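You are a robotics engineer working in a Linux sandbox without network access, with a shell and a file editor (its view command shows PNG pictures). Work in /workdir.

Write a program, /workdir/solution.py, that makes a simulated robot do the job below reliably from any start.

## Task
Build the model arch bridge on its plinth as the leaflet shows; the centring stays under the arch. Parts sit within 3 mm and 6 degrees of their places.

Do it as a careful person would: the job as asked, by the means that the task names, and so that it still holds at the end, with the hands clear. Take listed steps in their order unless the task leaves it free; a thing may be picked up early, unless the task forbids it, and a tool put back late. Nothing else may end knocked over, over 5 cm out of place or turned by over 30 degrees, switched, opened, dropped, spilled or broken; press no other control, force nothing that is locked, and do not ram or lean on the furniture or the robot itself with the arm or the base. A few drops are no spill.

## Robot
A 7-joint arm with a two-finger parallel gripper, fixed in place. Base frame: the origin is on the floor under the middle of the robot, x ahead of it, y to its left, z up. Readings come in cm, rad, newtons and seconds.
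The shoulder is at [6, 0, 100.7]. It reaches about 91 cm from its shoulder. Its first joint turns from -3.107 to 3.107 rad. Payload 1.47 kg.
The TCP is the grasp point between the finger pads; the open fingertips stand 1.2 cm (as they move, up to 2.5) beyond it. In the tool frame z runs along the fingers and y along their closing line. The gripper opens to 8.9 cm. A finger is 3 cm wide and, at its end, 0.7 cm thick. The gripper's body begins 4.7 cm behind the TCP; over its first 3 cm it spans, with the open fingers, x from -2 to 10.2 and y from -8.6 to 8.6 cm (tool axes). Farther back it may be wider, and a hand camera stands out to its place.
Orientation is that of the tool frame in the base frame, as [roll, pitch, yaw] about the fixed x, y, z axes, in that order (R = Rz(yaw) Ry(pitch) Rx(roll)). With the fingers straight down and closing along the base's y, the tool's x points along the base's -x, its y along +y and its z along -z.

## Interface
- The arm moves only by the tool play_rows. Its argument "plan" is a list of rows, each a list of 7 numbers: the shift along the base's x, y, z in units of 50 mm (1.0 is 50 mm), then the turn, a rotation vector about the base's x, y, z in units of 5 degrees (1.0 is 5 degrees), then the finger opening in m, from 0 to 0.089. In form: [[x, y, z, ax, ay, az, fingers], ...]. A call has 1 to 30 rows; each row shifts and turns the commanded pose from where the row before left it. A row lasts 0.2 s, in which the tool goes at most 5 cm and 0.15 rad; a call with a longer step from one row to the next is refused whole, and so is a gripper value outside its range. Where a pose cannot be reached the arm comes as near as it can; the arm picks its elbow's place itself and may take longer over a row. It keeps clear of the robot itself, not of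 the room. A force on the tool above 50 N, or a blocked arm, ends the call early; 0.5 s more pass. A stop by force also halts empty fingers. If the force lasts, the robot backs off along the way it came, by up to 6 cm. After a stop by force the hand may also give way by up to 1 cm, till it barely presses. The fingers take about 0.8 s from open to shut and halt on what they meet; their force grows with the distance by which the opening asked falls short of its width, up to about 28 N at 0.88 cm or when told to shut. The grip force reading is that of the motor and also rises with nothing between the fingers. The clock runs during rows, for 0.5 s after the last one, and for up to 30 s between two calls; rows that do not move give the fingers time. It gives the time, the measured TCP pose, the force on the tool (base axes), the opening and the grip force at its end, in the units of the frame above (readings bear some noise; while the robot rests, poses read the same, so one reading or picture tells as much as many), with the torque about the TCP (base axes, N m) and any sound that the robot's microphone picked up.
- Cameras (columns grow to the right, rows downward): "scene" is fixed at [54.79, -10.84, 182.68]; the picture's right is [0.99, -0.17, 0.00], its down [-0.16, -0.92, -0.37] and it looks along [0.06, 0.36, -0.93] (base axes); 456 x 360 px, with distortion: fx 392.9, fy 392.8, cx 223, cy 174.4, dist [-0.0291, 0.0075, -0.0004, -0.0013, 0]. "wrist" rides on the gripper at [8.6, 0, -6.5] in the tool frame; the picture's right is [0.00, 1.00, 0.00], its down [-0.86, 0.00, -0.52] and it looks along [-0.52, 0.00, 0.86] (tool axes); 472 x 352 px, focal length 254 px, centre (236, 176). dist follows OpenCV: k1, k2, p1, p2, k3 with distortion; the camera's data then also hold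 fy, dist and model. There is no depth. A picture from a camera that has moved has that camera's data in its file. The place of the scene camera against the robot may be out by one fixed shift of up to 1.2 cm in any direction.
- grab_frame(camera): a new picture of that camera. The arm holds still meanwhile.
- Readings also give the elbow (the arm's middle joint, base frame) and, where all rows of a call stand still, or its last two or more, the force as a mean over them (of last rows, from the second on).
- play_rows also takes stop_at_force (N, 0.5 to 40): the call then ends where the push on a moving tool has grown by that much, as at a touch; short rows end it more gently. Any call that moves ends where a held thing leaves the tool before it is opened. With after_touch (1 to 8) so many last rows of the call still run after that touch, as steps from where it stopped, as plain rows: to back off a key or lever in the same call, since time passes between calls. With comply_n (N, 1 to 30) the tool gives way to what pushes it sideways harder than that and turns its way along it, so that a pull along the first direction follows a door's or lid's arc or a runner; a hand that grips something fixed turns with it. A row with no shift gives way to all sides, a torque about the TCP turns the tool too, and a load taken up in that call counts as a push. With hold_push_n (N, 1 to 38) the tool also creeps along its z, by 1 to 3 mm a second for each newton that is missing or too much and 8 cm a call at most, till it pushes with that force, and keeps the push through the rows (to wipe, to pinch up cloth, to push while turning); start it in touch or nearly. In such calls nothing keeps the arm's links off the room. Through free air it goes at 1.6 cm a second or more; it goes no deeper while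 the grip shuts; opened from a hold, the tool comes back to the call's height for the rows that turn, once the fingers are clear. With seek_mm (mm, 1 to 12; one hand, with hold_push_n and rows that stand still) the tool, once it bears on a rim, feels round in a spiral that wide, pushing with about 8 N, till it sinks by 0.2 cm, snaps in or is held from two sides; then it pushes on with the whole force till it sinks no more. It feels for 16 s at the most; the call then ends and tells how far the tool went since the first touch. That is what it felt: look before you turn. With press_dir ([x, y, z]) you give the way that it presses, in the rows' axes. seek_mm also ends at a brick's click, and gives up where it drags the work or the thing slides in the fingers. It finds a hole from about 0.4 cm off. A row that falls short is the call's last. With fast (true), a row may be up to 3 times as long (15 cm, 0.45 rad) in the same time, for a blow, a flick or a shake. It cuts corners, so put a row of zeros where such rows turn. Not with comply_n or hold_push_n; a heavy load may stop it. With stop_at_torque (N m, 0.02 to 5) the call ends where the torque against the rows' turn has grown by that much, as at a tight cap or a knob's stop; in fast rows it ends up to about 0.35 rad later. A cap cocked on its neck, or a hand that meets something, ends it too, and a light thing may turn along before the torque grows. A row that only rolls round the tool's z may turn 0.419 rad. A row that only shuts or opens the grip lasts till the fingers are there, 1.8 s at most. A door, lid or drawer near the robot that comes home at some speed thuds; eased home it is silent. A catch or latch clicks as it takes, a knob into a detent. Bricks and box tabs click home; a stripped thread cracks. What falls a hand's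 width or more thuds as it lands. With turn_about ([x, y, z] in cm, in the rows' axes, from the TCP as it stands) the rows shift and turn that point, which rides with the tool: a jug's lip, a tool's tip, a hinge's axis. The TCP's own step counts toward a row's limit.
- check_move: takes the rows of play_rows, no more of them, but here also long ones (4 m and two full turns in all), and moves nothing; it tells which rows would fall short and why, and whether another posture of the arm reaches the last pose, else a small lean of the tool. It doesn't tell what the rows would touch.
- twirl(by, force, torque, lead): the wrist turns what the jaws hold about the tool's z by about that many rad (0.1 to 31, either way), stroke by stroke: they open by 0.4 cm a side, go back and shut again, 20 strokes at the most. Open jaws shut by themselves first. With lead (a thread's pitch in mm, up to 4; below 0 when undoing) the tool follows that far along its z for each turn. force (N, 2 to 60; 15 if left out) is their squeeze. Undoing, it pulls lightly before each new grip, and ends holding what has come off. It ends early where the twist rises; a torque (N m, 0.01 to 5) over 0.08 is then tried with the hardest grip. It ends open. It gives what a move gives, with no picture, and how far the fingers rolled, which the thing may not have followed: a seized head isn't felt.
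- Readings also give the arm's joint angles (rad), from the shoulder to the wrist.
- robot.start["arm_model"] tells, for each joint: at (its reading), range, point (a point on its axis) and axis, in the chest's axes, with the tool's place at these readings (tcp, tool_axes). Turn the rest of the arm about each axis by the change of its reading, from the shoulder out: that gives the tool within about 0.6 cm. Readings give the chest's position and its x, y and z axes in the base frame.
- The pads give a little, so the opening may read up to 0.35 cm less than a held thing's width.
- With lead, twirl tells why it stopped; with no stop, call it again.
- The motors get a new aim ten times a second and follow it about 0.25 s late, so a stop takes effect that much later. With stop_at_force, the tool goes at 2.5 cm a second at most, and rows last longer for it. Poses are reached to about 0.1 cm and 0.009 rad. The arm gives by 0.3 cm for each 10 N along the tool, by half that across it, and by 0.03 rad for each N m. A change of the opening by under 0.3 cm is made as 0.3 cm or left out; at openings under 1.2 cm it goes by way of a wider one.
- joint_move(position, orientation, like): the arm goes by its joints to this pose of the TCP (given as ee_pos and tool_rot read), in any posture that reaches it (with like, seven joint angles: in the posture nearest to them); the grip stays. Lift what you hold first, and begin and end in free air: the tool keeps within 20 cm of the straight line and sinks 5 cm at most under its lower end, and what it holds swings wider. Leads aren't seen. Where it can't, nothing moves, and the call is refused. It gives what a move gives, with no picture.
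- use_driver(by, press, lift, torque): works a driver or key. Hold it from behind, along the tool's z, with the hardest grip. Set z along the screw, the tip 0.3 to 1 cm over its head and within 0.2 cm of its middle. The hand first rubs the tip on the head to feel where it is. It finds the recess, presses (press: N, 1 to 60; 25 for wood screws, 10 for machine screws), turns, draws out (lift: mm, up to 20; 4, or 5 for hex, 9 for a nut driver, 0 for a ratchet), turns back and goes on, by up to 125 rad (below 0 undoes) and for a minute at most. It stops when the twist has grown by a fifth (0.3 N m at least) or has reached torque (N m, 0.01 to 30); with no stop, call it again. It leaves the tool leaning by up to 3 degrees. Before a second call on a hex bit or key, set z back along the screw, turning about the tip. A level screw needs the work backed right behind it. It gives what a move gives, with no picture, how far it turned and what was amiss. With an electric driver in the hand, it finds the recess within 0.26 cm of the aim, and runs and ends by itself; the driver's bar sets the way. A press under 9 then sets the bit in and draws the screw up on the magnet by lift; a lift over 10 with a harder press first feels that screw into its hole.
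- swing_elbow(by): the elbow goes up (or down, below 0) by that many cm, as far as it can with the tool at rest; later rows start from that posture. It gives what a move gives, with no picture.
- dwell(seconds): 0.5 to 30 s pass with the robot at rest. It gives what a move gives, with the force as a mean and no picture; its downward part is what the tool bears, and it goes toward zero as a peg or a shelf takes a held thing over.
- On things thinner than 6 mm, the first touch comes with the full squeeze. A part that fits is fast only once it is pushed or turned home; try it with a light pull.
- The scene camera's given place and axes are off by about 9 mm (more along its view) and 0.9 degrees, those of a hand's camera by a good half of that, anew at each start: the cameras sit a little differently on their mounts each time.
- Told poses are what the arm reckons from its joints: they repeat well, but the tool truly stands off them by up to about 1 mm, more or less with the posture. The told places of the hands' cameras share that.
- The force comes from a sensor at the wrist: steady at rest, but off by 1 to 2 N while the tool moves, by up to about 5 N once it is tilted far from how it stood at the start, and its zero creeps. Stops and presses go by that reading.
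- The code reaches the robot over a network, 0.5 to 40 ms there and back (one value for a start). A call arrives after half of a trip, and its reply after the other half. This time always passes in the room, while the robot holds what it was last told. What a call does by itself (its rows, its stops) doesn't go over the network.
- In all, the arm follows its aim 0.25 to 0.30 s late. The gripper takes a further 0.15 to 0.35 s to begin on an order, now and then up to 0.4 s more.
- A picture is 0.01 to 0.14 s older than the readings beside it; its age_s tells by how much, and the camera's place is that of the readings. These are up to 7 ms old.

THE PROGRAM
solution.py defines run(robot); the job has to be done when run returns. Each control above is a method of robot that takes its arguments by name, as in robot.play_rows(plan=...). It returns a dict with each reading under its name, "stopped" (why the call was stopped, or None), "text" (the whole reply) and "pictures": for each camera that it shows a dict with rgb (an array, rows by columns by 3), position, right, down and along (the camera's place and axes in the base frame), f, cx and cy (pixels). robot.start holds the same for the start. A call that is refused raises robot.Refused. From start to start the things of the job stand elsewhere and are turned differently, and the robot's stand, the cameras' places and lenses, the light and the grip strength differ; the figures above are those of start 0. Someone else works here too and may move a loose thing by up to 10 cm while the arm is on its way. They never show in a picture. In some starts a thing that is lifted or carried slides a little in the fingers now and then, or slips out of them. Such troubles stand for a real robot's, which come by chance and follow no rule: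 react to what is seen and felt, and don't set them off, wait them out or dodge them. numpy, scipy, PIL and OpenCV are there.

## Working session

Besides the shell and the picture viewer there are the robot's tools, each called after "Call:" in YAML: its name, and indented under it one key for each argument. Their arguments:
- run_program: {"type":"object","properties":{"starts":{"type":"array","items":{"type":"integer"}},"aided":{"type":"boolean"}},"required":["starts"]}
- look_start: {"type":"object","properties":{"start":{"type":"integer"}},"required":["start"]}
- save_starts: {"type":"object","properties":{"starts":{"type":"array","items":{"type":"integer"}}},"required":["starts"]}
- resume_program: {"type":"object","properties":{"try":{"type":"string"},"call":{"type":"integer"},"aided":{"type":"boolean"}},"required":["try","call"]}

Start 0 reads:
time_s: 0.0
ee_pos: [23.23, 34.28, 108.72]
tool_rot: [-3.141, 0.0, 3.142]
ft_force: [0.1, 0.0, 0.0]
moment: [0.0, 0.01, 0.0]
grip_width: 8.88
grip_force: 0.0
joint angles: [1.1, -0.319, 0.005, 2.019, 0.002, 1.44, -2.037]
elbow: [4.1, -3.69, 130.19]
chest position: [0.02, 0.0, 100.72]
chest axes: [[1.0, 0.0, 0.0], [0.0, 1.0, 0.0], [0.0, 0.0, 1.0]]
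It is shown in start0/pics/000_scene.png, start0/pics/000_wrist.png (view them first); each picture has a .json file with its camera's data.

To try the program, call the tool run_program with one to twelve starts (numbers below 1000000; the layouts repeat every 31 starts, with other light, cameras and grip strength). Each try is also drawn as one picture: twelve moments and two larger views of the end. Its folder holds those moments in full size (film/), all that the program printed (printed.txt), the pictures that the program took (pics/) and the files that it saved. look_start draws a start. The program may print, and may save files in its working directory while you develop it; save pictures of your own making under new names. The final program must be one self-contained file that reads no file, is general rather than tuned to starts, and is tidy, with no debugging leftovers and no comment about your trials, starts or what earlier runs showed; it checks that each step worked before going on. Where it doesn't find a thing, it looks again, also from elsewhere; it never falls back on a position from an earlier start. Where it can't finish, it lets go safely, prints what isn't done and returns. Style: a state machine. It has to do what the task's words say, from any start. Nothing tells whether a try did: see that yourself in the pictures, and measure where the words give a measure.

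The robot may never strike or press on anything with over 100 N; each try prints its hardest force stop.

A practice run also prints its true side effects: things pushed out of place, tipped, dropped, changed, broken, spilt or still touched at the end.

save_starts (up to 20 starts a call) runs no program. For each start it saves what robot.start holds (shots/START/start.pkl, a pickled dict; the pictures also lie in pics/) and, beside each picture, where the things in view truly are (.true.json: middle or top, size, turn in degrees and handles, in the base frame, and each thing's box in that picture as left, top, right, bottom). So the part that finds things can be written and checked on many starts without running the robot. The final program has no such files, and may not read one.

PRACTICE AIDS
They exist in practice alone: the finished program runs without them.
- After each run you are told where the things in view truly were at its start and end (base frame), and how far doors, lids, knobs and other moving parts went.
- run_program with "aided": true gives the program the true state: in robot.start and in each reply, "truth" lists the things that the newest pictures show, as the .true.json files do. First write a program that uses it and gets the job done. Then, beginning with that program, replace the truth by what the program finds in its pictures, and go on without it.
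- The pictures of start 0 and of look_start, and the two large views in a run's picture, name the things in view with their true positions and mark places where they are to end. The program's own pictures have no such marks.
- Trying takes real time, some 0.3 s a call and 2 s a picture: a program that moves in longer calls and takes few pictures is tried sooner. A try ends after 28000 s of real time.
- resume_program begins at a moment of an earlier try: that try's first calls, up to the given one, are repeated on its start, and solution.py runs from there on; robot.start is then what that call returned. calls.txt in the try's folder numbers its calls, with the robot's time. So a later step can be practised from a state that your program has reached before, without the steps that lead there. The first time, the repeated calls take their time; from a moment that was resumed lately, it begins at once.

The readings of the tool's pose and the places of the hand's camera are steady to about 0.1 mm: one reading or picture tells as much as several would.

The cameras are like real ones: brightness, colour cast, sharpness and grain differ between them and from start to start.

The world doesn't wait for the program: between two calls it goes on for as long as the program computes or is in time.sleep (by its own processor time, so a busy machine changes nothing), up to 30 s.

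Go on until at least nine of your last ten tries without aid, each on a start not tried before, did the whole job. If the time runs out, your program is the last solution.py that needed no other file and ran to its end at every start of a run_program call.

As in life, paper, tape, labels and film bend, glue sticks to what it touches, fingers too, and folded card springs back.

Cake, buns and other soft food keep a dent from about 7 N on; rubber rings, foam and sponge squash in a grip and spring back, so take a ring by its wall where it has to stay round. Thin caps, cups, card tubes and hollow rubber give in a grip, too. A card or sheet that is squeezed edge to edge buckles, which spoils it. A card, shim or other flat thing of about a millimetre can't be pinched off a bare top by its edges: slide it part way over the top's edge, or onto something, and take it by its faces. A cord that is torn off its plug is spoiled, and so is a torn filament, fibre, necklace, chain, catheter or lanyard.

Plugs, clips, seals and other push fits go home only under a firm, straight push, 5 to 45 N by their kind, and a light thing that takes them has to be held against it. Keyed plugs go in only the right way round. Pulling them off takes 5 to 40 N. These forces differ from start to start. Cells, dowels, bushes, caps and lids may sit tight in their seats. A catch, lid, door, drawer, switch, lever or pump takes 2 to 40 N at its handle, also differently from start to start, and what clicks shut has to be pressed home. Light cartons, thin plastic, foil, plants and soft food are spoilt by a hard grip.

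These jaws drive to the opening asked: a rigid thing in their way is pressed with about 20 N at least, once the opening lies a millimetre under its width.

```bash
cd /workdir; ls -laR . | head -50; cat start0/pics/*.json; nproc; free -g; python3 -c "import cv2, scipy, numpy; print(cv2.__version__, scipy.__version__, numpy.__version__)"
```

```text
.:
total 16
drwxr-xr-x  4 agent agent 4096 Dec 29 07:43 .
drwxr-xr-x 22 root  root  4096 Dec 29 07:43 ..
drwxr-xr-x  2 agent agent 4096 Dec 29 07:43 pics
drwxr-xr-x  3 agent agent 4096 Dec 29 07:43 start0

./pics:
total 8
drwxr-xr-x 2 agent agent 4096 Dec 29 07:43 .
drwxr-xr-x 4 agent agent 4096 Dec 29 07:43 ..

./start0:
total 12
drwxr-xr-x 3 agent agent 4096 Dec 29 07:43 .
drwxr-xr-x 4 agent agent 4096 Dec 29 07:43 ..
drwxr-xr-x 2 agent agent 4096 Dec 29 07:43 pics

./start0/pics:
total 540
drwxr-xr-x 2 agent agent   4096 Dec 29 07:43 .
drwxr-xr-x 3 agent agent   4096 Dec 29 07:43 ..
-rw-r--r-- 1 agent agent    276 Jan  1  1970 000_scene.json
-rw-r--r-- 1 agent agent 272045 Jan  1  1970 000_scene.png
-rw-r--r-- 1 agent agent    194 Jan  1  1970 000_wrist.json
-rw-r--r-- 1 agent agent 261658 Jan  1  1970 000_wrist.png
{"position": [54.79, -10.84, 182.68], "right": [0.9857, -0.1687, 0.0], "down": [-0.1569, -0.9166, -0.3677], "along": [0.062, 0.3625, -0.9299], "f": 392.9, "cx": 223.0, "cy": 174.4, "fy": 392.8, "dist": [-0.0291, 0.0075, -0.0004, -0.0013, 0], "model": "radial", "age_s": 0.122}{"position": [14.56, 34.28, 115.22], "right": [0.0002, 1.0, -0.0011], "down": [0.8556, 0.0004, 0.5178], "along": [0.5178, -0.0011, -0.8556], "f": 254.0, "cx": 236.0, "cy": 176.0, "age_s": 0.117}2
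               total        used        free      shared  buff/cache   available
Mem:               3           0           3           0           0           3
Swap:              0           0           0
4.12.0 1.16.1 2.3.5
```

View /workdir/start0/pics/000_scene.png

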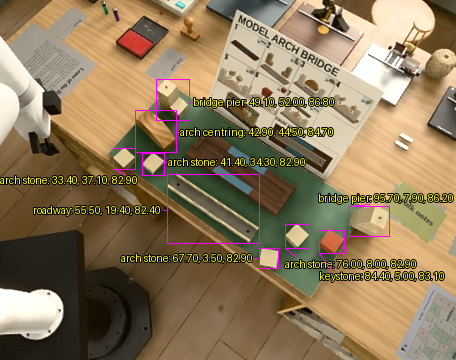

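View /workdir/start0/pics/000_wrist.png

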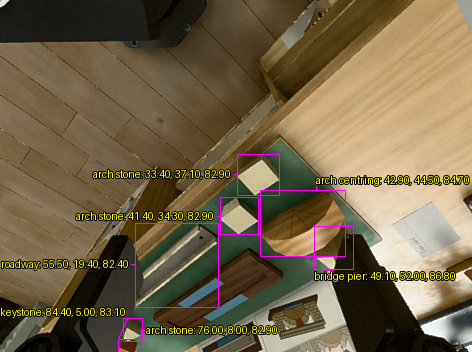

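Call:
save_starts:
  starts: [0,1,2,3,4,5,6,7,8,9,10,11,12,13,14,15,16,17,18,19]

```text
shots/0: start.pkl, pics/000_scene.true.json, pics/000_wrist.true.json
shots/1: start.pkl, pics/000_scene.true.json, pics/000_wrist.true.json
shots/2: start.pkl, pics/000_scene.true.json, pics/000_wrist.true.json
shots/3: start.pkl, pics/000_scene.true.json, pics/000_wrist.true.json
shots/4: start.pkl, pics/000_scene.true.json, pics/000_wrist.true.json
shots/5: start.pkl, pics/000_scene.true.json, pics/000_wrist.true.json
shots/6: start.pkl, pics/000_scene.true.json, pics/000_wrist.true.json
shots/7: start.pkl, pics/000_scene.true.json, pics/000_wrist.true.json
shots/8: start.pkl, pics/000_scene.true.json, pics/000_wrist.true.json
shots/9: start.pkl, pics/000_scene.true.json, pics/000_wrist.true.json
shots/10: start.pkl, pics/000_scene.true.json, pics/000_wrist.true.json
shots/11: start.pkl, pics/000_scene.true.json, pics/000_wrist.true.json
shots/12: start.pkl, pics/000_scene.true.json, pics/000_wrist.true.json
shots/13: start.pkl, pics/000_scene.true.json, pics/000_wrist.true.json
shots/14: start.pkl, pics/000_scene.true.json, pics/000_wrist.true.json
shots/15: start.pkl, pics/000_scene.true.json, pics/000_wrist.true.json
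shots/16: start.pkl, pics/000_scene.true.json, pics/000_wrist.true.json
shots/17: start.pkl, pics/000_scene.true.json, pics/000_wrist.true.json
shots/18: start.pkl, pics/000_scene.true.json, pics/000_wrist.true.json
shots/19: start.pkl, pics/000_scene.true.json, pics/000_wrist.true.json
```

Call:
look_start:
  start: 1

```text
time_s: 0.0
ee_pos: [42.01, 6.97, 115.25]
tool_rot: [3.138, 0.0, -3.14]
ft_force: [0.0, 0.0, 0.0]
moment: [0.0, 0.01, 0.01]
grip_width: 8.87
grip_force: 0.1
joint angles: [1.499, -0.653, -0.833, 1.813, -0.475, 1.775, -2.466]
elbow: [8.79, -15.21, 126.1]
chest position: [-0.01, -0.01, 100.7]
chest axes: [[1.0, 0.0004, 0.0], [-0.0004, 1.0, 0.0], [0.0, 0.0, 1.0]]
pictures: runs/002_start1/pics/000_scene.png, runs/002_start1/pics/000_wrist.png
```

```bash
cd /workdir; ls -R shots/0 runs; cat shots/0/pics/000_scene.true.json; echo; cat shots/0/pics/000_wrist.true.json; python3 -c "
import pickle
d=pickle.load(open('shots/0/start.pkl','rb'))
for k,v in d.items():
    if k=='pictures':
        for c,p in v.items(): print(c,{a:(b if a!='rgb' else b.shape) for a,b in p.items()})
    else: print(k,v)
"
```

```text
runs:
002_start1

runs/002_start1:
pics

runs/002_start1/pics:
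000_scene.json
000_scene.png
000_wrist.json
000_wrist.png

shots/0:
pics
start.pkl

shots/0/pics:
000_scene.json
000_scene.png
000_scene.true.json
000_wrist.json
000_wrist.png
000_wrist.true.json
{"time_s": 0.0, "things": [{"name": "bridge pier", "centre": [49.1, 52.0, 86.8], "size": [7.0, 4.4, 10.6], "yaw": 135.0, "tilt": 0, "foot_top_z": [81.5, 92.1], "box": [156, 79, 189, 120]}, {"name": "bridge pier", "centre": [95.7, 7.9, 86.2], "size": [7.0, 4.4, 10.6], "yaw": 149.0, "tilt": 18, "foot_top_z": [80.0, 92.5], "box": [349, 206, 389, 236]}, {"name": "arch centring", "centre": [42.9, 44.5, 84.7], "size": [12.9, 4.4, 6.3], "yaw": 125.0, "tilt": 0, "foot_top_z": [81.5, 87.8], "box": [135, 110, 176, 152]}, {"name": "arch stone", "centre": [33.4, 37.1, 82.9], "size": [4.3, 4.4, 2.7], "yaw": 38.0, "tilt": 0, "foot_top_z": [81.5, 84.2], "box": [113, 148, 135, 169]}, {"name": "arch stone", "centre": [41.4, 34.3, 82.9], "size": [4.3, 4.4, 2.7], "yaw": -48.0, "tilt": 0, "foot_top_z": [81.5, 84.2], "box": [142, 153, 164, 175]}, {"name": "arch stone", "centre": [67.7, 3.5, 82.9], "size": [4.3, 4.4, 2.7], "yaw": 69.0, "tilt": 0, "foot_top_z": [81.5, 84.2], "box": [259, 248, 278, 268]}, {"name": "arch stone", "centre": [76.0, 8.0, 82.9], "size": [4.3, 4.4, 2.7], "yaw": 126.0, "tilt": 0, "foot_top_z": [81.5, 84.2], "box": [285, 224, 309, 248]}, {"name": "keystone", "centre": [84.4, 5.0, 83.1], "size": [4.5, 4.4, 3.2], "yaw": 133.0, "tilt": 0, "foot_top_z": [81.5, 84.7], "box": [319, 230, 344, 253]}, {"name": "roadway", "centre": [55.5, 19.4, 82.4], "size": [27.0, 4.4, 1.9], "yaw": -44.0, "tilt": 0, "foot_top_z": [81.5, 83.4], "box": [167, 174, 259, 243]}]}
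{"time_s": 0.0, "things": [{"name": "bridge pier", "centre": [49.1, 52.0, 86.8], "size": [7.0, 4.4, 10.6], "yaw": 135.0, "tilt": 0, "foot_top_z": [81.5, 92.1], "box": [314, 226, 353, 269]}, {"name": "bridge pier", "centre": [95.7, 7.9, 86.2], "size": [7.0, 4.4, 10.6], "yaw": 149.0, "tilt": 18, "foot_top_z": [80.0, 92.5]}, {"name": "arch centring", "centre": [42.9, 44.5, 84.7], "size": [12.9, 4.4, 6.3], "yaw": 125.0, "tilt": 0, "foot_top_z": [81.5, 87.8], "box": [260, 190, 345, 256]}, {"name": "arch stone", "centre": [33.4, 37.1, 82.9], "size": [4.3, 4.4, 2.7], "yaw": 38.0, "tilt": 0, "foot_top_z": [81.5, 84.2], "box": [237, 154, 279, 195]}, {"name": "arch stone", "centre": [41.4, 34.3, 82.9], "size": [4.3, 4.4, 2.7], "yaw": -48.0, "tilt": 0, "foot_top_z": [81.5, 84.2], "box": [220, 197, 258, 234]}, {"name": "arch stone", "centre": [67.7, 3.5, 82.9], "size": [4.3, 4.4, 2.7], "yaw": 69.0, "tilt": 0, "foot_top_z": [81.5, 84.2]}, {"name": "arch stone", "centre": [76.0, 8.0, 82.9], "size": [4.3, 4.4, 2.7], "yaw": 126.0, "tilt": 0, "foot_top_z": [81.5, 84.2], "box": [123, 318, 142, 341]}, {"name": "keystone", "centre": [84.4, 5.0, 83.1], "size": [4.5, 4.4, 3.2], "yaw": 133.0, "tilt": 0, "foot_top_z": [81.5, 84.7], "box": [118, 339, 137, 352]}, {"name": "roadway", "centre": [55.5, 19.4, 82.4], "size": [27.0, 4.4, 1.9], "yaw": -44.0, "tilt": 0, "foot_top_z": [81.5, 83.4], "box": [135, 223, 218, 307]}]}stopped None
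text time_s: 0.0
ee_pos: [23.23, 34.28, 108.72]
tool_rot: [-3.141, 0.0, 3.142]
ft_force: [0.1, 0.0, 0.0]
moment: [0.0, 0.01, 0.0]
grip_width: 8.88
grip_force: 0.0
joint angles: [1.1, -0.319, 0.005, 2.019, 0.002, 1.44, -2.037]
elbow: [4.1, -3.69, 130.19]
chest position: [0.02, 0.0, 100.72]
chest axes: [[1.0, 0.0, 0.0], [0.0, 1.0, 0.0], [0.0, 0.0, 1.0]]
time_s 0.0
ee_pos [23.23, 34.28, 108.72]
tool_rot [-3.141, 0.0, 3.142]
ft_force [0.1, 0.0, 0.0]
moment [0.0, 0.01, 0.0]
grip_width 8.88
grip_force 0.0
joint angles [1.1, -0.319, 0.005, 2.019, 0.002, 1.44, -2.037]
elbow [4.1, -3.69, 130.19]
chest position [0.02, 0.0, 100.72]
chest axes [[1.0, 0.0, 0.0], [0.0, 1.0, 0.0], [0.0, 0.0, 1.0]]
scene {'position': array([ 54.79, -10.84, 182.68]), 'right': array([ 0.9857, -0.1687,  0.    ]), 'down': array([-0.1569, -0.9166, -0.3677]), 'along': array([ 0.062 ,  0.3625, -0.9299]), 'f': 392.9, 'cx': 223.0, 'cy': 174.4, 'fy': 392.8, 'dist': array([-0.0291,  0.0075, -0.0004, -0.0013,  0.    ]), 'model': 'radial', 'age_s': 0.122, 'rgb': (360, 456, 3)}
wrist {'position': array([ 14.56,  34.28, 115.22]), 'right': array([ 2.0e-04,  1.0e+00, -1.1e-03]), 'down': array([8.556e-01, 4.000e-04, 5.178e-01]), 'along': array([ 0.5178, -0.0011, -0.8556]), 'f': 254.0, 'cx': 236.0, 'cy': 176.0, 'age_s': 0.117, 'rgb': (352, 472, 3)}
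arm_model {'at': [1.10008, -0.31922, 0.00471, 2.02004, 0.00122, 1.44059, -2.03715], 'range': [[-3.05433, 3.05433], [-2.02458, 2.05949], [-3.05433, 3.05433], [-0.05236, 3.15905], [-3.05433, 3.05433], [-1.65806, 3.10669], [-3.05433, 3.05433]], 'point': [[6.0, 0.0, 0.0], [6.0, 0.0, 0.0], [1.83, -8.19, 27.82], [4.07, -3.74, 29.47], [19.78, 27.5, 32.71], [19.78, 27.5, 32.71], [23.2, 34.29, 23.01]], 'axis': [[0.0, 0.0, 1.0], [-0.8913, 0.4535, 0.0], [-0.1423, -0.2796, 0.9495], [-0.8933, 0.4495, -0.0015], [0.4458, 0.8857, -0.1298], [-0.8932, 0.4496, -0.0003], [0.0003, -0.0001, -1.0]], 'slides': [False, False, False, False, False, False, False], 'tcp': [23.21, 34.28, 8.03], 'tool_axes': [[-1.0, -0.0001, -0.0003], [-0.0001, 1.0, -0.0001], [0.0003, -0.0001, -1.0]]}
```

View /workdir/runs/002_start1/pics/000_scene.png

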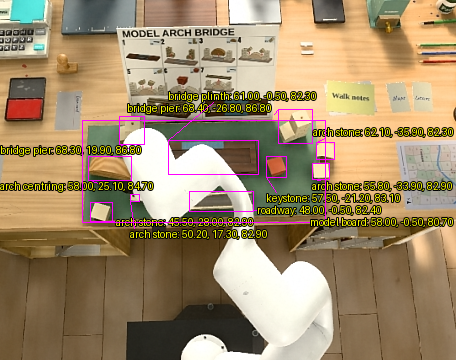

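View /workdir/runs/002_start1/pics/000_wrist.png

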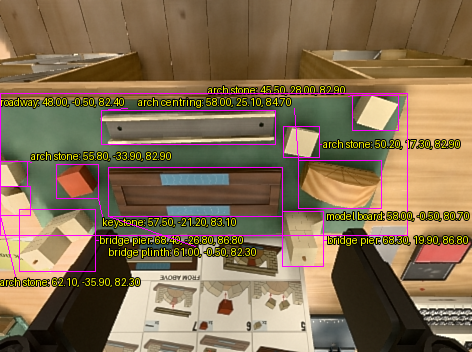

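Call:
save_starts:
  starts: [20,21,22,23,24,25,26,27,28,29,30,31,32,33,34,35,36,37,38,39]

```text
shots/20: start.pkl, pics/000_scene.true.json, pics/000_wrist.true.json
shots/21: start.pkl, pics/000_scene.true.json, pics/000_wrist.true.json
shots/22: start.pkl, pics/000_scene.true.json, pics/000_wrist.true.json
shots/23: start.pkl, pics/000_scene.true.json, pics/000_wrist.true.json
shots/24: start.pkl, pics/000_scene.true.json, pics/000_wrist.true.json
shots/25: start.pkl, pics/000_scene.true.json, pics/000_wrist.true.json
shots/26: start.pkl, pics/000_scene.true.json, pics/000_wrist.true.json
shots/27: start.pkl, pics/000_scene.true.json, pics/000_wrist.true.json
shots/28: start.pkl, pics/000_scene.true.json, pics/000_wrist.true.json
shots/29: start.pkl, pics/000_scene.true.json, pics/000_wrist.true.json
shots/30: start.pkl, pics/000_scene.true.json, pics/000_wrist.true.json
shots/31: start.pkl, pics/000_scene.true.json, pics/000_wrist.true.json
shots/32: start.pkl, pics/000_scene.true.json, pics/000_wrist.true.json
shots/33: start.pkl, pics/000_scene.true.json, pics/000_wrist.true.json
shots/34: start.pkl, pics/000_scene.true.json, pics/000_wrist.true.json
shots/35: start.pkl, pics/000_scene.true.json, pics/000_wrist.true.json
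shots/36: start.pkl, pics/000_scene.true.json, pics/000_wrist.true.json
shots/37: start.pkl, pics/000_scene.true.json, pics/000_wrist.true.json
shots/38: start.pkl, pics/000_scene.true.json, pics/000_wrist.true.json
shots/39: start.pkl, pics/000_scene.true.json, pics/000_wrist.true.json
```

```bash
cd /workdir; cat > show.py <<'E'
import json,sys,pickle
for s in range(int(sys.argv[1]),int(sys.argv[2])):
    d=pickle.load(open(f'shots/{s}/start.pkl','rb'))
    print('--',s,d['ee_pos'],d['tool_rot'])
    seen={}
    for c in ('scene','wrist'):
        for t in json.load(open(f'shots/{s}/pics/000_{c}.true.json'))['things']:
            seen[(t['name'],tuple(t.get('centre',[])))]=t
    for t in seen.values():
        print('  ',*[v for k,v in t.items() if k!='box'])
E
python3 show.py 0 12
```

```text
-- 0 [23.23, 34.28, 108.72] [-3.141, 0.0, 3.142]
   bridge pier [49.1, 52.0, 86.8] [7.0, 4.4, 10.6] 135.0 0 [81.5, 92.1]
   bridge pier [95.7, 7.9, 86.2] [7.0, 4.4, 10.6] 149.0 18 [80.0, 92.5]
   arch centring [42.9, 44.5, 84.7] [12.9, 4.4, 6.3] 125.0 0 [81.5, 87.8]
   arch stone [33.4, 37.1, 82.9] [4.3, 4.4, 2.7] 38.0 0 [81.5, 84.2]
   arch stone [41.4, 34.3, 82.9] [4.3, 4.4, 2.7] -48.0 0 [81.5, 84.2]
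   arch stone [67.7, 3.5, 82.9] [4.3, 4.4, 2.7] 69.0 0 [81.5, 84.2]
   arch stone [76.0, 8.0, 82.9] [4.3, 4.4, 2.7] 126.0 0 [81.5, 84.2]
   keystone [84.4, 5.0, 83.1] [4.5, 4.4, 3.2] 133.0 0 [81.5, 84.7]
   roadway [55.5, 19.4, 82.4] [27.0, 4.4, 1.9] -44.0 0 [81.5, 83.4]
-- 1 [42.01, 6.97, 115.25] [3.138, 0.0, -3.14]
   bridge pier [68.3, 19.9, 86.8] [7.0, 4.4, 10.6] -90.0 0 [81.5, 92.1]
   bridge pier [68.4, -26.8, 86.8] [7.0, 4.4, 10.6] -70.0 0 [81.5, 92.1]
   arch centring [58.0, 25.1, 84.7] [12.9, 4.4, 6.3] -101.0 0 [81.5, 87.8]
   arch stone [45.5, 28.0, 82.9] [4.3, 4.4, 2.7] -17.0 0 [81.5, 84.2]
   arch stone [50.2, 17.3, 82.9] [4.3, 4.4, 2.7] -12.0 0 [81.5, 84.2]
   arch stone [55.8, -33.9, 82.9] [4.3, 4.4, 2.7] 0.0 0 [81.5, 84.2]
   arch stone [62.1, -35.9, 82.3] [4.3, 4.4, 2.7] 178.0 30 [80.0, 84.6]
   keystone [57.5, -21.2, 83.1] [4.5, 4.4, 3.2] -74.0 0 [81.5, 84.7]
   roadway [48.0, -0.5, 82.4] [27.0, 4.4, 1.9] -89.0 0 [81.5, 83.4]
   model board [58.0, -0.5, 80.7] [68.0, 29.0, 1.5] -90.0 0 [80.0, 81.5]
   bridge plinth [61.0, -0.5, 82.3] [31.0, 10.0, 1.7] -90.0 0 [81.5, 83.2]
-- 2 [19.81, 46.55, 114.47] [3.142, 0.0, 3.141]
   bridge pier [48.6, 52.8, 86.8] [7.0, 4.4, 10.6] -170.0 0 [81.5, 92.1]
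   bridge pier [87.2, 11.9, 86.8] [7.0, 4.4, 10.6] -169.0 0 [81.5, 92.1]
   arch centring [41.2, 42.2, 84.7] [12.9, 4.4, 6.3] -51.0 0 [81.5, 87.8]
   arch stone [31.8, 36.8, 82.9] [4.3, 4.4, 2.7] -51.0 0 [81.5, 84.2]
   arch stone [38.0, 31.7, 82.9] [4.3, 4.4, 2.7] -21.0 0 [81.5, 84.2]
   arch stone [66.8, 1.8, 82.9] [4.3, 4.4, 2.7] -42.0 0 [81.5, 84.2]
   arch stone [87.4, -0.9, 82.2] [4.3, 4.4, 2.7] 55.0 90 [80.0, 84.4]
   keystone [72.5, -1.7, 83.1] [4.5, 4.4, 3.2] -161.0 0 [81.5, 84.7]
   roadway [52.0, 15.9, 82.4] [27.0, 4.4, 1.9] -44.0 0 [81.5, 83.4]
-- 3 [39.18, -0.82, 113.0] [3.14, 0.002, -3.142]
   bridge pier [41.9, 50.1, 86.8] [7.0, 4.4, 10.6] 137.0 0 [81.5, 92.1]
   bridge pier [85.9, 14.2, 86.1] [7.0, 4.4, 10.6] -160.0 14 [80.0, 92.3]
   arch centring [34.3, 40.0, 84.7] [12.9, 4.4, 6.3] -42.0 0 [81.5, 87.8]
   arch stone [24.7, 36.8, 82.9] [4.3, 4.4, 2.7] -51.0 0 [81.5, 84.2]
   arch stone [32.7, 29.6, 82.9] [4.3, 4.4, 2.7] -62.0 0 [81.5, 84.2]
   arch stone [67.7, 10.7, 82.9] [4.3, 4.4, 2.7] -152.0 0 [81.5, 84.2]
   arch stone [70.6, -0.5, 82.9] [4.3, 4.4, 2.7] 171.0 0 [81.5, 84.2]
   keystone [78.6, 3.6, 83.1] [4.5, 4.4, 3.2] 130.0 0 [81.5, 84.7]
   roadway [44.9, 15.9, 82.4] [27.0, 4.4, 1.9] -44.0 0 [81.5, 83.4]
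   model board [52.0, 23.0, 80.7] [68.0, 29.0, 1.5] -45.0 0 [80.0, 81.5]
   bridge plinth [54.1, 25.1, 82.3] [31.0, 10.0, 1.7] -45.0 0 [81.5, 83.2]
-- 4 [35.63, 29.55, 113.69] [-3.141, 0.001, -3.141]
   bridge pier [42.1, 52.5, 86.8] [7.0, 4.4, 10.6] 119.0 0 [81.5, 92.1]
   bridge pier [80.3, 14.1, 86.8] [7.0, 4.4, 10.6] -98.0 0 [81.5, 92.1]
   arch centring [32.8, 48.5, 84.7] [12.9, 4.4, 6.3] -28.0 0 [81.5, 87.8]
   arch stone [24.7, 43.8, 82.9] [4.3, 4.4, 2.7] -51.0 0 [81.5, 84.2]
   arch stone [30.8, 37.8, 82.9] [4.3, 4.4, 2.7] -48.0 0 [81.5, 84.2]
   arch stone [59.8, 8.8, 82.9] [4.3, 4.4, 2.7] -42.0 0 [81.5, 84.2]
   arch stone [63.8, 2.0, 82.9] [4.3, 4.4, 2.7] 101.0 0 [81.5, 84.2]
   keystone [65.5, 15.3, 83.1] [4.5, 4.4, 3.2] 43.0 0 [81.5, 84.7]
   roadway [44.9, 23.0, 82.4] [27.0, 4.4, 1.9] -44.0 0 [81.5, 83.4]
   bridge plinth [54.1, 32.2, 82.3] [31.0, 10.0, 1.7] -45.0 0 [81.5, 83.2]
   model board [52.0, 30.1, 80.7] [68.0, 29.0, 1.5] -45.0 0 [80.0, 81.5]
-- 5 [41.38, 29.7, 111.78] [-3.141, 0.001, 3.14]
   bridge pier [40.4, 46.1, 86.8] [7.0, 4.4, 10.6] -110.0 0 [81.5, 92.1]
   bridge pier [86.5, 9.4, 86.8] [7.0, 4.4, 10.6] -71.0 0 [81.5, 92.1]
   arch centring [34.6, 38.4, 84.7] [12.9, 4.4, 6.3] 142.0 0 [81.5, 87.8]
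   arch stone [29.3, 33.7, 82.9] [4.3, 4.4, 2.7] 139.0 0 [81.5, 84.2]
   arch stone [34.6, 25.1, 82.9] [4.3, 4.4, 2.7] -95.0 0 [81.5, 84.2]
   arch stone [62.8, -4.2, 82.9] [4.3, 4.4, 2.7] 62.0 0 [81.5, 84.2]
   arch stone [77.1, -13.0, 81.8] [4.3, 4.4, 2.7] -55.0 78 [79.4, 84.2]
   keystone [69.6, 3.8, 83.1] [4.5, 4.4, 3.2] -15.0 0 [81.5, 84.7]
   roadway [48.4, 12.4, 82.4] [27.0, 4.4, 1.9] -44.0 0 [81.5, 83.4]
   bridge plinth [57.6, 21.6, 82.3] [31.0, 10.0, 1.7] -45.0 0 [81.5, 83.2]
   model board [55.5, 19.4, 80.7] [68.0, 29.0, 1.5] -45.0 0 [80.0, 81.5]
   bridge leaflet [73.2, 37.1, 93.3] [42.0, 19.3, 26.5] -45.0 0 [80.0, 106.5]
-- 6 [27.12, 45.19, 113.68] [-3.141, 0.0, 3.141]
   bridge pier [44.8, 40.5, 86.8] [7.0, 4.4, 10.6] 76.0 0 [81.5, 92.1]
   bridge pier [91.8, 15.3, 82.2] [7.0, 4.4, 10.6] 123.0 90 [80.0, 84.4]
   arch centring [35.9, 37.0, 84.7] [12.9, 4.4, 6.3] 124.0 0 [81.5, 87.8]
   arch stone [26.2, 30.3, 82.9] [4.3, 4.4, 2.7] 24.0 0 [81.5, 84.2]
   arch stone [32.5, 24.9, 82.9] [4.3, 4.4, 2.7] -50.0 0 [81.5, 84.2]
   arch stone [63.4, 1.7, 82.9] [4.3, 4.4, 2.7] 7.0 0 [81.5, 84.2]
   arch stone [74.9, -10.8, 82.4] [4.3, 4.4, 2.7] -95.0 28 [79.8, 85.1]
   keystone [84.1, -4.4, 81.8] [4.5, 4.4, 3.2] -59.0 78 [79.3, 84.4]
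   roadway [48.4, 12.4, 82.4] [27.0, 4.4, 1.9] -44.0 0 [81.5, 83.4]
   loan card [41.0, 62.2, 80.1] [12.7, 7.6, 0.1] -135.0 0 [80.0, 80.1]
   ink pad [34.6, 74.2, 80.8] [11.0, 14.4, 1.6] -45.0 0 [80.0, 81.6]
-- 7 [20.22, 31.52, 111.99] [3.142, 0.0, -3.141]
   bridge pier [40.4, 46.0, 86.8] [7.0, 4.4, 10.6] -1.0 0 [81.5, 92.1]
   bridge pier [84.3, 6.2, 86.8] [7.0, 4.4, 10.6] -83.0 0 [81.5, 92.1]
   arch centring [37.8, 36.4, 84.7] [12.9, 4.4, 6.3] -42.0 0 [81.5, 87.8]
   arch stone [29.7, 33.4, 82.9] [4.3, 4.4, 2.7] 154.0 0 [81.5, 84.2]
   arch stone [34.0, 23.3, 82.9] [4.3, 4.4, 2.7] 91.0 0 [81.5, 84.2]
   arch stone [69.4, 2.3, 82.9] [4.3, 4.4, 2.7] -47.0 0 [81.5, 84.2]
   arch stone [66.8, -10.0, 82.9] [4.3, 4.4, 2.7] -117.0 0 [81.5, 84.2]
   keystone [78.7, -2.9, 83.1] [4.5, 4.4, 3.2] 149.0 0 [81.5, 84.7]
   roadway [48.4, 12.4, 82.4] [27.0, 4.4, 1.9] -44.0 0 [81.5, 83.4]
-- 8 [34.02, 31.35, 112.98] [3.142, 0.0, -3.142]
   bridge pier [41.2, 55.4, 86.8] [7.0, 4.4, 10.6] -35.0 0 [81.5, 92.1]
   bridge pier [85.8, 9.6, 86.8] [7.0, 4.4, 10.6] 31.0 0 [81.5, 92.1]
   arch centring [37.8, 43.5, 84.7] [12.9, 4.4, 6.3] -42.0 0 [81.5, 87.8]
   arch stone [28.3, 40.3, 82.9] [4.3, 4.4, 2.7] -51.0 0 [81.5, 84.2]
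   arch stone [35.9, 31.7, 82.9] [4.3, 4.4, 2.7] 56.0 0 [81.5, 84.2]
   arch stone [77.2, 5.9, 82.9] [4.3, 4.4, 2.7] 111.0 0 [81.5, 84.2]
   arch stone [71.8, -4.9, 82.9] [4.3, 4.4, 2.7] -55.0 0 [81.5, 84.2]
   keystone [70.9, 13.0, 83.1] [4.5, 4.4, 3.2] -68.0 0 [81.5, 84.7]
   roadway [48.4, 19.4, 82.4] [27.0, 4.4, 1.9] -44.0 0 [81.5, 83.4]
   bridge plinth [57.6, 28.6, 82.3] [31.0, 10.0, 1.7] -45.0 0 [81.5, 83.2]
   model board [55.5, 26.5, 80.7] [68.0, 29.0, 1.5] -45.0 0 [80.0, 81.5]
-- 9 [17.84, 42.71, 115.62] [-3.141, 0.0, -3.141]
   bridge pier [43.9, 52.3, 86.8] [7.0, 4.4, 10.6] -116.0 0 [81.5, 92.1]
   bridge pier [74.7, 19.7, 86.8] [7.0, 4.4, 10.6] 169.0 0 [81.5, 92.1]
   arch centring [31.1, 48.1, 84.7] [12.9, 4.4, 6.3] 144.0 0 [81.5, 87.8]
   arch stone [23.8, 40.2, 82.9] [4.3, 4.4, 2.7] 59.0 0 [81.5, 84.2]
   arch stone [29.5, 36.3, 82.9] [4.3, 4.4, 2.7] -25.0 0 [81.5, 84.2]
   arch stone [59.8, 8.8, 82.9] [4.3, 4.4, 2.7] -42.0 0 [81.5, 84.2]
   arch stone [70.8, -5.0, 81.8] [4.3, 4.4, 2.7] -101.0 78 [79.4, 84.2]
   keystone [73.5, 8.9, 83.1] [4.5, 4.4, 3.2] -74.0 0 [81.5, 84.7]
   roadway [44.9, 23.0, 82.4] [27.0, 4.4, 1.9] -44.0 0 [81.5, 83.4]
-- 10 [40.98, -1.48, 114.15] [3.141, 0.0, -3.142]
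   bridge pier [43.1, 53.2, 86.8] [7.0, 4.4, 10.6] -114.0 0 [81.5, 92.1]
   bridge pier [86.8, 4.4, 86.8] [7.0, 4.4, 10.6] 43.0 0 [81.5, 92.1]
   arch centring [37.8, 36.4, 84.7] [12.9, 4.4, 6.3] -42.0 0 [81.5, 87.8]
   arch stone [29.6, 34.9, 82.9] [4.3, 4.4, 2.7] 174.0 0 [81.5, 84.2]
   arch stone [34.3, 27.2, 82.9] [4.3, 4.4, 2.7] -48.0 0 [81.5, 84.2]
   arch stone [60.3, -3.5, 82.9] [4.3, 4.4, 2.7] 72.0 0 [81.5, 84.2]
   arch stone [66.7, -8.3, 82.9] [4.3, 4.4, 2.7] -73.0 0 [81.5, 84.2]
   keystone [76.0, -3.5, 83.1] [4.5, 4.4, 3.2] 131.0 0 [81.5, 84.7]
   roadway [48.4, 12.4, 82.4] [27.0, 4.4, 1.9] -44.0 0 [81.5, 83.4]
   model board [55.5, 19.4, 80.7] [68.0, 29.0, 1.5] -45.0 0 [80.0, 81.5]
   bridge plinth [57.6, 21.6, 82.3] [31.0, 10.0, 1.7] -45.0 0 [81.5, 83.2]
-- 11 [17.4, 45.02, 114.04] [3.14, 0.002, 3.141]
   bridge pier [46.3, 41.8, 86.8] [7.0, 4.4, 10.6] -8.0 0 [81.5, 92.1]
   bridge pier [78.9, 7.9, 86.8] [7.0, 4.4, 10.6] 124.0 0 [81.5, 92.1]
   arch centring [37.8, 36.4, 84.7] [12.9, 4.4, 6.3] -42.0 0 [81.5, 87.8]
   arch stone [28.3, 33.2, 82.9] [4.3, 4.4, 2.7] -51.0 0 [81.5, 84.2]
   arch stone [31.7, 27.5, 82.9] [4.3, 4.4, 2.7] -137.0 0 [81.5, 84.2]
   arch stone [78.4, -2.8, 82.9] [4.3, 4.4, 2.7] 149.0 0 [81.5, 84.2]
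   arch stone [72.9, -7.6, 82.9] [4.3, 4.4, 2.7] -71.0 0 [81.5, 84.2]
   keystone [67.1, -3.0, 83.1] [4.5, 4.4, 3.2] -112.0 0 [81.5, 84.7]
   roadway [48.4, 12.4, 82.4] [27.0, 4.4, 1.9] -44.0 0 [81.5, 83.4]
   lease [1.4, 69.3, 80.0] [[-16.5, 72.4, 80.0], [4.5, 51.4, 80.0], [19.3, 66.2, 80.0], [-1.7, 87.2, 80.0]] 80.1 [[-1.7, 87.2, 80.0], [-16.5, 72.4, 80.0], [4.5, 51.4, 80.0], [19.3, 66.2, 80.0]] 1.0
   loan card [41.0, 62.2, 80.1] [12.7, 7.6, 0.1] -135.0 0 [80.0, 80.1]
```

```bash
cd /workdir; cat > show2.py <<'E'
import json,sys,pickle,numpy as np
def truth(s):
    seen={}
    for c in ('scene','wrist'):
        for t in json.load(open(f'shots/{s}/pics/000_{c}.true.json'))['things']:
            seen[(t['name'],tuple(t.get('centre',[])))]=t
    return list(seen.values())
if __name__=='__main__':
  for s in range(int(sys.argv[1]),int(sys.argv[2])):
    T=truth(s)
    rw=[t for t in T if t['name']=='roadway']
    pl=[t for t in T if t['name']=='bridge plinth']
    if pl: a=np.radians(pl[0]['yaw']); o=np.array(pl[0]['centre'][:2])
    else:
        a=np.radians(rw[0]['yaw']-1); o=np.array(rw[0]['centre'][:2])+13*np.array([-np.sin(a),np.cos(a)])
    R=np.array([[np.cos(a),np.sin(a)],[-np.sin(a),np.cos(a)]])
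    out=[]
    for t in T:
        if t['name'] in('bridge pier','arch centring','arch stone','keystone','roadway','bridge leaflet'):
            p=R@(np.array(t['centre'][:2])-o)
            out.append(f"{t['name'].split()[-1][:3]}({p[0]:.0f},{p[1]:.0f},{(t['yaw']-np.degrees(a)+180)%360-180:.0f}"+(f" T{t['tilt']}" if t['tilt'] else '')+")")
    print(s,o.round(1),round(np.degrees(a)),' '.join(out))
E
python3 show2.py 0 40
```

```text
0 [64.7 28.6] -45 pie(-28,6,-180) pie(37,7,-166 T18) cen(-27,-4,170) sto(-28,-16,83) sto(-21,-12,-3) sto(20,-16,114) sto(23,-7,171) key(31,-3,178) roa(-0,-13,1)
1 [61.  -0.5] -90 pie(-20,7,0) pie(26,7,20) cen(-26,-3,-11) sto(-28,-15,73) sto(-18,-11,78) sto(33,-5,90) sto(35,1,-92 T30) key(21,-4,16) roa(-0,-13,1)
2 [61.2 25.1] -45 pie(-28,11,-125) pie(28,9,-124) cen(-26,-2,-6) sto(-29,-13,-6) sto(-21,-12,24) sto(20,-13,3) sto(37,0,100 T90) key(27,-11,-116) roa(-0,-13,1)
3 [54.1 25.1] -45 pie(-26,9,-178) pie(30,15,-115 T14) cen(-25,-3,3) sto(-29,-13,-6) sto(-18,-12,-17) sto(20,-1,-107) sto(30,-6,-144) key(33,2,175) roa(-0,-13,1)
4 [54.1 32.2] -45 pie(-23,6,164) pie(31,6,-53) cen(-27,-4,17) sto(-29,-13,-6) sto(-20,-13,-3) sto(21,-13,3) sto(28,-14,146) key(20,-4,88) roa(-0,-13,1)
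5 [57.6 21.6] -45 pie(-29,5,-65) pie(29,12,-26) cen(-28,-4,-173) sto(-29,-11,-176) sto(-19,-14,-50) sto(22,-15,107) sto(38,-11,-10 T78) key(21,-4,30) roa(-0,-13,1) lea(0,22,0)
6 [57.6 21.6] -45 pie(-22,4,121) pie(29,20,168 T90) cen(-26,-4,169) sto(-28,-16,69) sto(-20,-15,-5) sto(18,-10,52) sto(35,-11,-50 T28) key(37,0,-14 T78) roa(0,-13,1)
7 [57.6 21.6] -45 pie(-29,5,44) pie(30,8,-38) cen(-24,-4,3) sto(-28,-11,-161) sto(-18,-15,136) sto(22,-5,-2) sto(29,-16,-72) key(32,-2,-166) roa(0,-13,1)
8 [57.6 28.6] -45 pie(-31,7,10) pie(33,7,76) cen(-25,-3,3) sto(-29,-12,-6) sto(-18,-13,101) sto(30,-2,156) sto(34,-14,-10) key(20,-2,-23) roa(-0,-13,1)
9 [54.1 32.2] -45 pie(-21,7,-71) pie(23,6,-146) cen(-28,-5,-171) sto(-27,-16,104) sto(-20,-14,20) sto(21,-13,3) sto(38,-14,-56 T78) key(30,-3,-29) roa(0,-13,1)
10 [57.6 21.6] -45 pie(-33,12,-69) pie(33,8,88) cen(-24,-4,3) sto(-29,-10,-141) sto(-20,-13,-3) sto(20,-16,117) sto(28,-15,-28) key(31,-5,176) roa(-0,-13,1)
11 [57.6 21.6] -45 pie(-22,6,37) pie(25,5,169) cen(-24,-4,3) sto(-29,-13,-6) sto(-22,-14,-92) sto(32,-3,-166) sto(31,-10,-26) key(24,-11,-67) roa(0,-13,1)
12 [57.6 21.6] -45 pie(-27,10,77) pie(32,7,-143) cen(-24,-4,3) sto(-27,-11,163) sto(-20,-13,-3) sto(18,-13,158) sto(33,-7,-130) key(23,-5,-167) roa(-0,-13,1)
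13 [57.6 28.6] -45 pie(-33,11,149) pie(32,8,127) cen(-29,-1,60) sto(-29,-12,-6) sto(-19,-15,-98) sto(31,-2,-176) sto(37,-13,168 T78) key(22,-14,-74) roa(0,-13,1)
14 [57.6 28.6] -45 pie(-23,7,-53) pie(24,7,-171) cen(-25,-3,3) sto(-29,-12,-6) sto(-18,-12,162) sto(19,-10,149) sto(19,-16,93) key(25,-1,90) roa(-0,-13,1) lea(-0,23,-1)
15 [47.  32.2] -45 pie(-27,8,178) pie(33,10,67) cen(-24,-4,3) sto(-26,-12,-92) sto(-18,-13,-127) sto(19,-15,22) sto(32,-4,-75) key(33,-12,19) roa(-0,-13,1)
16 [54.1 39.3] -45 pie(-23,6,-113) pie(24,19,34 T90) cen(-24,-4,3) sto(-30,-10,-76) sto(-19,-10,-76) sto(24,3,-86) sto(23,-12,-171) key(30,-5,34) roa(0,-13,1)
17 [61.2 25.1] -45 pie(-28,5,-180) pie(32,6,150) cen(-20,3,-86) sto(-25,-16,129) sto(-18,-15,-138) sto(18,-13,-17) sto(25,-9,30) key(21,-1,-167) roa(-0,-13,1)
18 [57.6 35.7] -45 pie(-23,5,-105) pie(32,7,173) cen(-25,-3,3) sto(-29,-10,178) sto(-18,-16,72) sto(26,-3,-17) sto(26,-15,-16) key(33,-1,115) roa(-0,-13,1)
19 [57.6 28.6] -45 pie(-31,18,-25 T90) pie(23,5,96) cen(-20,1,-91) sto(-29,-12,-6) sto(-22,-11,-34) sto(18,-11,79) sto(29,-14,-169) key(28,-5,-16) roa(-0,-13,1)
20 [54.1 25.1] -45 pie(-28,10,-151) pie(27,10,-100) cen(-25,-3,3) sto(-29,-13,-6) sto(-22,-15,-159) sto(28,2,-60) sto(29,-16,-52) key(22,-6,23) roa(-0,-13,1)
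21 [50.6 28.6] -45 pie(-28,6,-180) pie(33,6,-175) cen(-25,-3,3) sto(-29,-13,-6) sto(-22,-13,116) sto(20,-15,92) sto(31,-6,7) key(21,-6,132) roa(0,-13,1)
22 [57.6 35.7] -45 pie(-30,5,59) pie(24,6,137) cen(-25,-3,3) sto(-28,-16,93) sto(-19,-11,131) sto(31,-5,-130) sto(23,-12,1) key(30,-16,-97) roa(-0,-13,1)
23 [43.5 35.7] -45 pie(-24,4,70) pie(32,12,-83) cen(-25,-3,3) sto(-30,-11,119) sto(-19,-9,88) sto(22,-6,-140) sto(33,-2,-115) key(26,2,-142) roa(-0,-13,1) lea(0,22,0)
24 [64.7 28.6] -45 pie(-25,6,-123) pie(25,5,-145) cen(-25,-3,3) sto(-27,-12,12) sto(-21,-12,-3) sto(24,-10,-72) sto(32,-15,149) key(38,-2,-10 T78) roa(-0,-13,1)
25 [57.6 14.5] -45 pie(-26,5,93) pie(27,15,-8) cen(-24,-4,3) sto(-25,-13,58) sto(-17,-14,179) sto(20,-3,1) sto(37,-2,-5 T78) key(31,-15,-87) roa(-0,-13,1)
26 [47.  32.2] -45 pie(-24,7,-85) pie(29,19,38 T90) cen(-24,-4,3) sto(-25,-13,105) sto(-18,-15,110) sto(20,-7,71) sto(32,-8,-57) key(27,2,-159) roa(-0,-13,1)
27 [47.  32.2] -45 pie(-30,9,-6) pie(31,6,-137) cen(-30,-2,1) sto(-29,-13,-6) sto(-19,-12,-28) sto(22,-10,-128) sto(33,-14,-168) key(35,-6,-91 T32) roa(-0,-13,1)
28 [61.2 25.1] -45 pie(-29,8,-67) pie(31,11,-52) cen(-25,-3,3) sto(-29,-13,-6) sto(-18,-13,70) sto(28,-13,-1) sto(22,-4,-99) key(31,-6,-61) roa(-0,-13,1)
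29 [61.2 25.1] -45 pie(-19,9,179) pie(33,16,-154) cen(-25,-3,3) sto(-30,-13,159) sto(-27,3,-175) sto(33,-6,13) sto(35,-17,-84 T32) key(21,-8,-4) roa(-0,-13,1)
30 [50.6 28.6] -45 pie(-24,5,-180) pie(20,9,1) cen(-25,-3,3) sto(-29,-16,-80) sto(-19,-11,-108) sto(20,-13,3) sto(33,-11,127) key(28,-4,-75) roa(0,-13,1)
31 [64.7 28.6] -45 pie(-28,6,-180) pie(37,7,-166 T18) cen(-27,-4,170) sto(-28,-16,83) sto(-21,-12,-3) sto(20,-16,114) sto(23,-7,171) key(31,-3,178) roa(-0,-13,1)
32 [61.  -0.5] -90 pie(-20,7,0) pie(26,7,20) cen(-26,-3,-11) sto(-28,-15,73) sto(-18,-11,78) sto(33,-5,90) sto(35,1,-92 T30) key(21,-4,16) roa(-0,-13,1)
33 [61.2 25.1] -45 pie(-28,11,-125) pie(28,9,-124) cen(-26,-2,-6) sto(-29,-13,-6) sto(-21,-12,24) sto(20,-13,3) sto(37,0,100 T90) key(27,-11,-116) roa(-0,-13,1) lea(0,22,0)
34 [54.1 25.1] -45 pie(-26,9,-178) pie(30,15,-115 T14) cen(-25,-3,3) sto(-29,-13,-6) sto(-18,-12,-17) sto(20,-1,-107) sto(30,-6,-144) key(33,2,175) roa(-0,-13,1)
35 [54.1 32.2] -45 pie(-23,6,164) pie(31,6,-53) cen(-27,-4,17) sto(-29,-13,-6) sto(-20,-13,-3) sto(21,-13,3) sto(28,-14,146) key(20,-4,88) roa(-0,-13,1) lea(-0,22,0)
36 [57.6 21.6] -45 pie(-29,5,-65) pie(29,12,-26) cen(-28,-4,-173) sto(-29,-11,-176) sto(-19,-14,-50) sto(22,-15,107) sto(38,-11,-10 T78) key(21,-4,30) roa(-0,-13,1)
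37 [57.6 21.6] -45 pie(-22,4,121) pie(29,20,168 T90) cen(-26,-4,169) sto(-28,-16,69) sto(-20,-15,-5) sto(18,-10,52) sto(35,-11,-50 T28) key(37,0,-14 T78) roa(-0,-13,1)
38 [57.6 21.6] -45 pie(-29,5,44) pie(30,8,-38) cen(-24,-4,3) sto(-28,-11,-161) sto(-18,-15,136) sto(22,-5,-2) sto(29,-16,-72) key(32,-2,-166) roa(-0,-13,1)
39 [57.6 28.6] -45 pie(-31,7,10) pie(33,7,76) cen(-25,-3,3) sto(-29,-12,-6) sto(-18,-13,101) sto(30,-2,156) sto(34,-14,-10) key(20,-2,-23) roa(0,-13,1)
```

```bash
cd /workdir; mkdir -p v; python3 -c "
import pickle,cv2,numpy as np
d=pickle.load(open('shots/0/start.pkl','rb'))
im=d['pictures']['scene']['rgb'][:,:,::-1]
cv2.imwrite('v/a.png',cv2.resize(im,None,fx=3,fy=3,interpolation=cv2.INTER_CUBIC))
d=pickle.load(open('shots/1/start.pkl','rb'))
im=d['pictures']['wrist']['rgb'][:,:,::-1]
cv2.imwrite('v/b.png',cv2.resize(im[::-1,::-1],None,fx=3,fy=3,interpolation=cv2.INTER_CUBIC))
"
```

```text
(no output)
```

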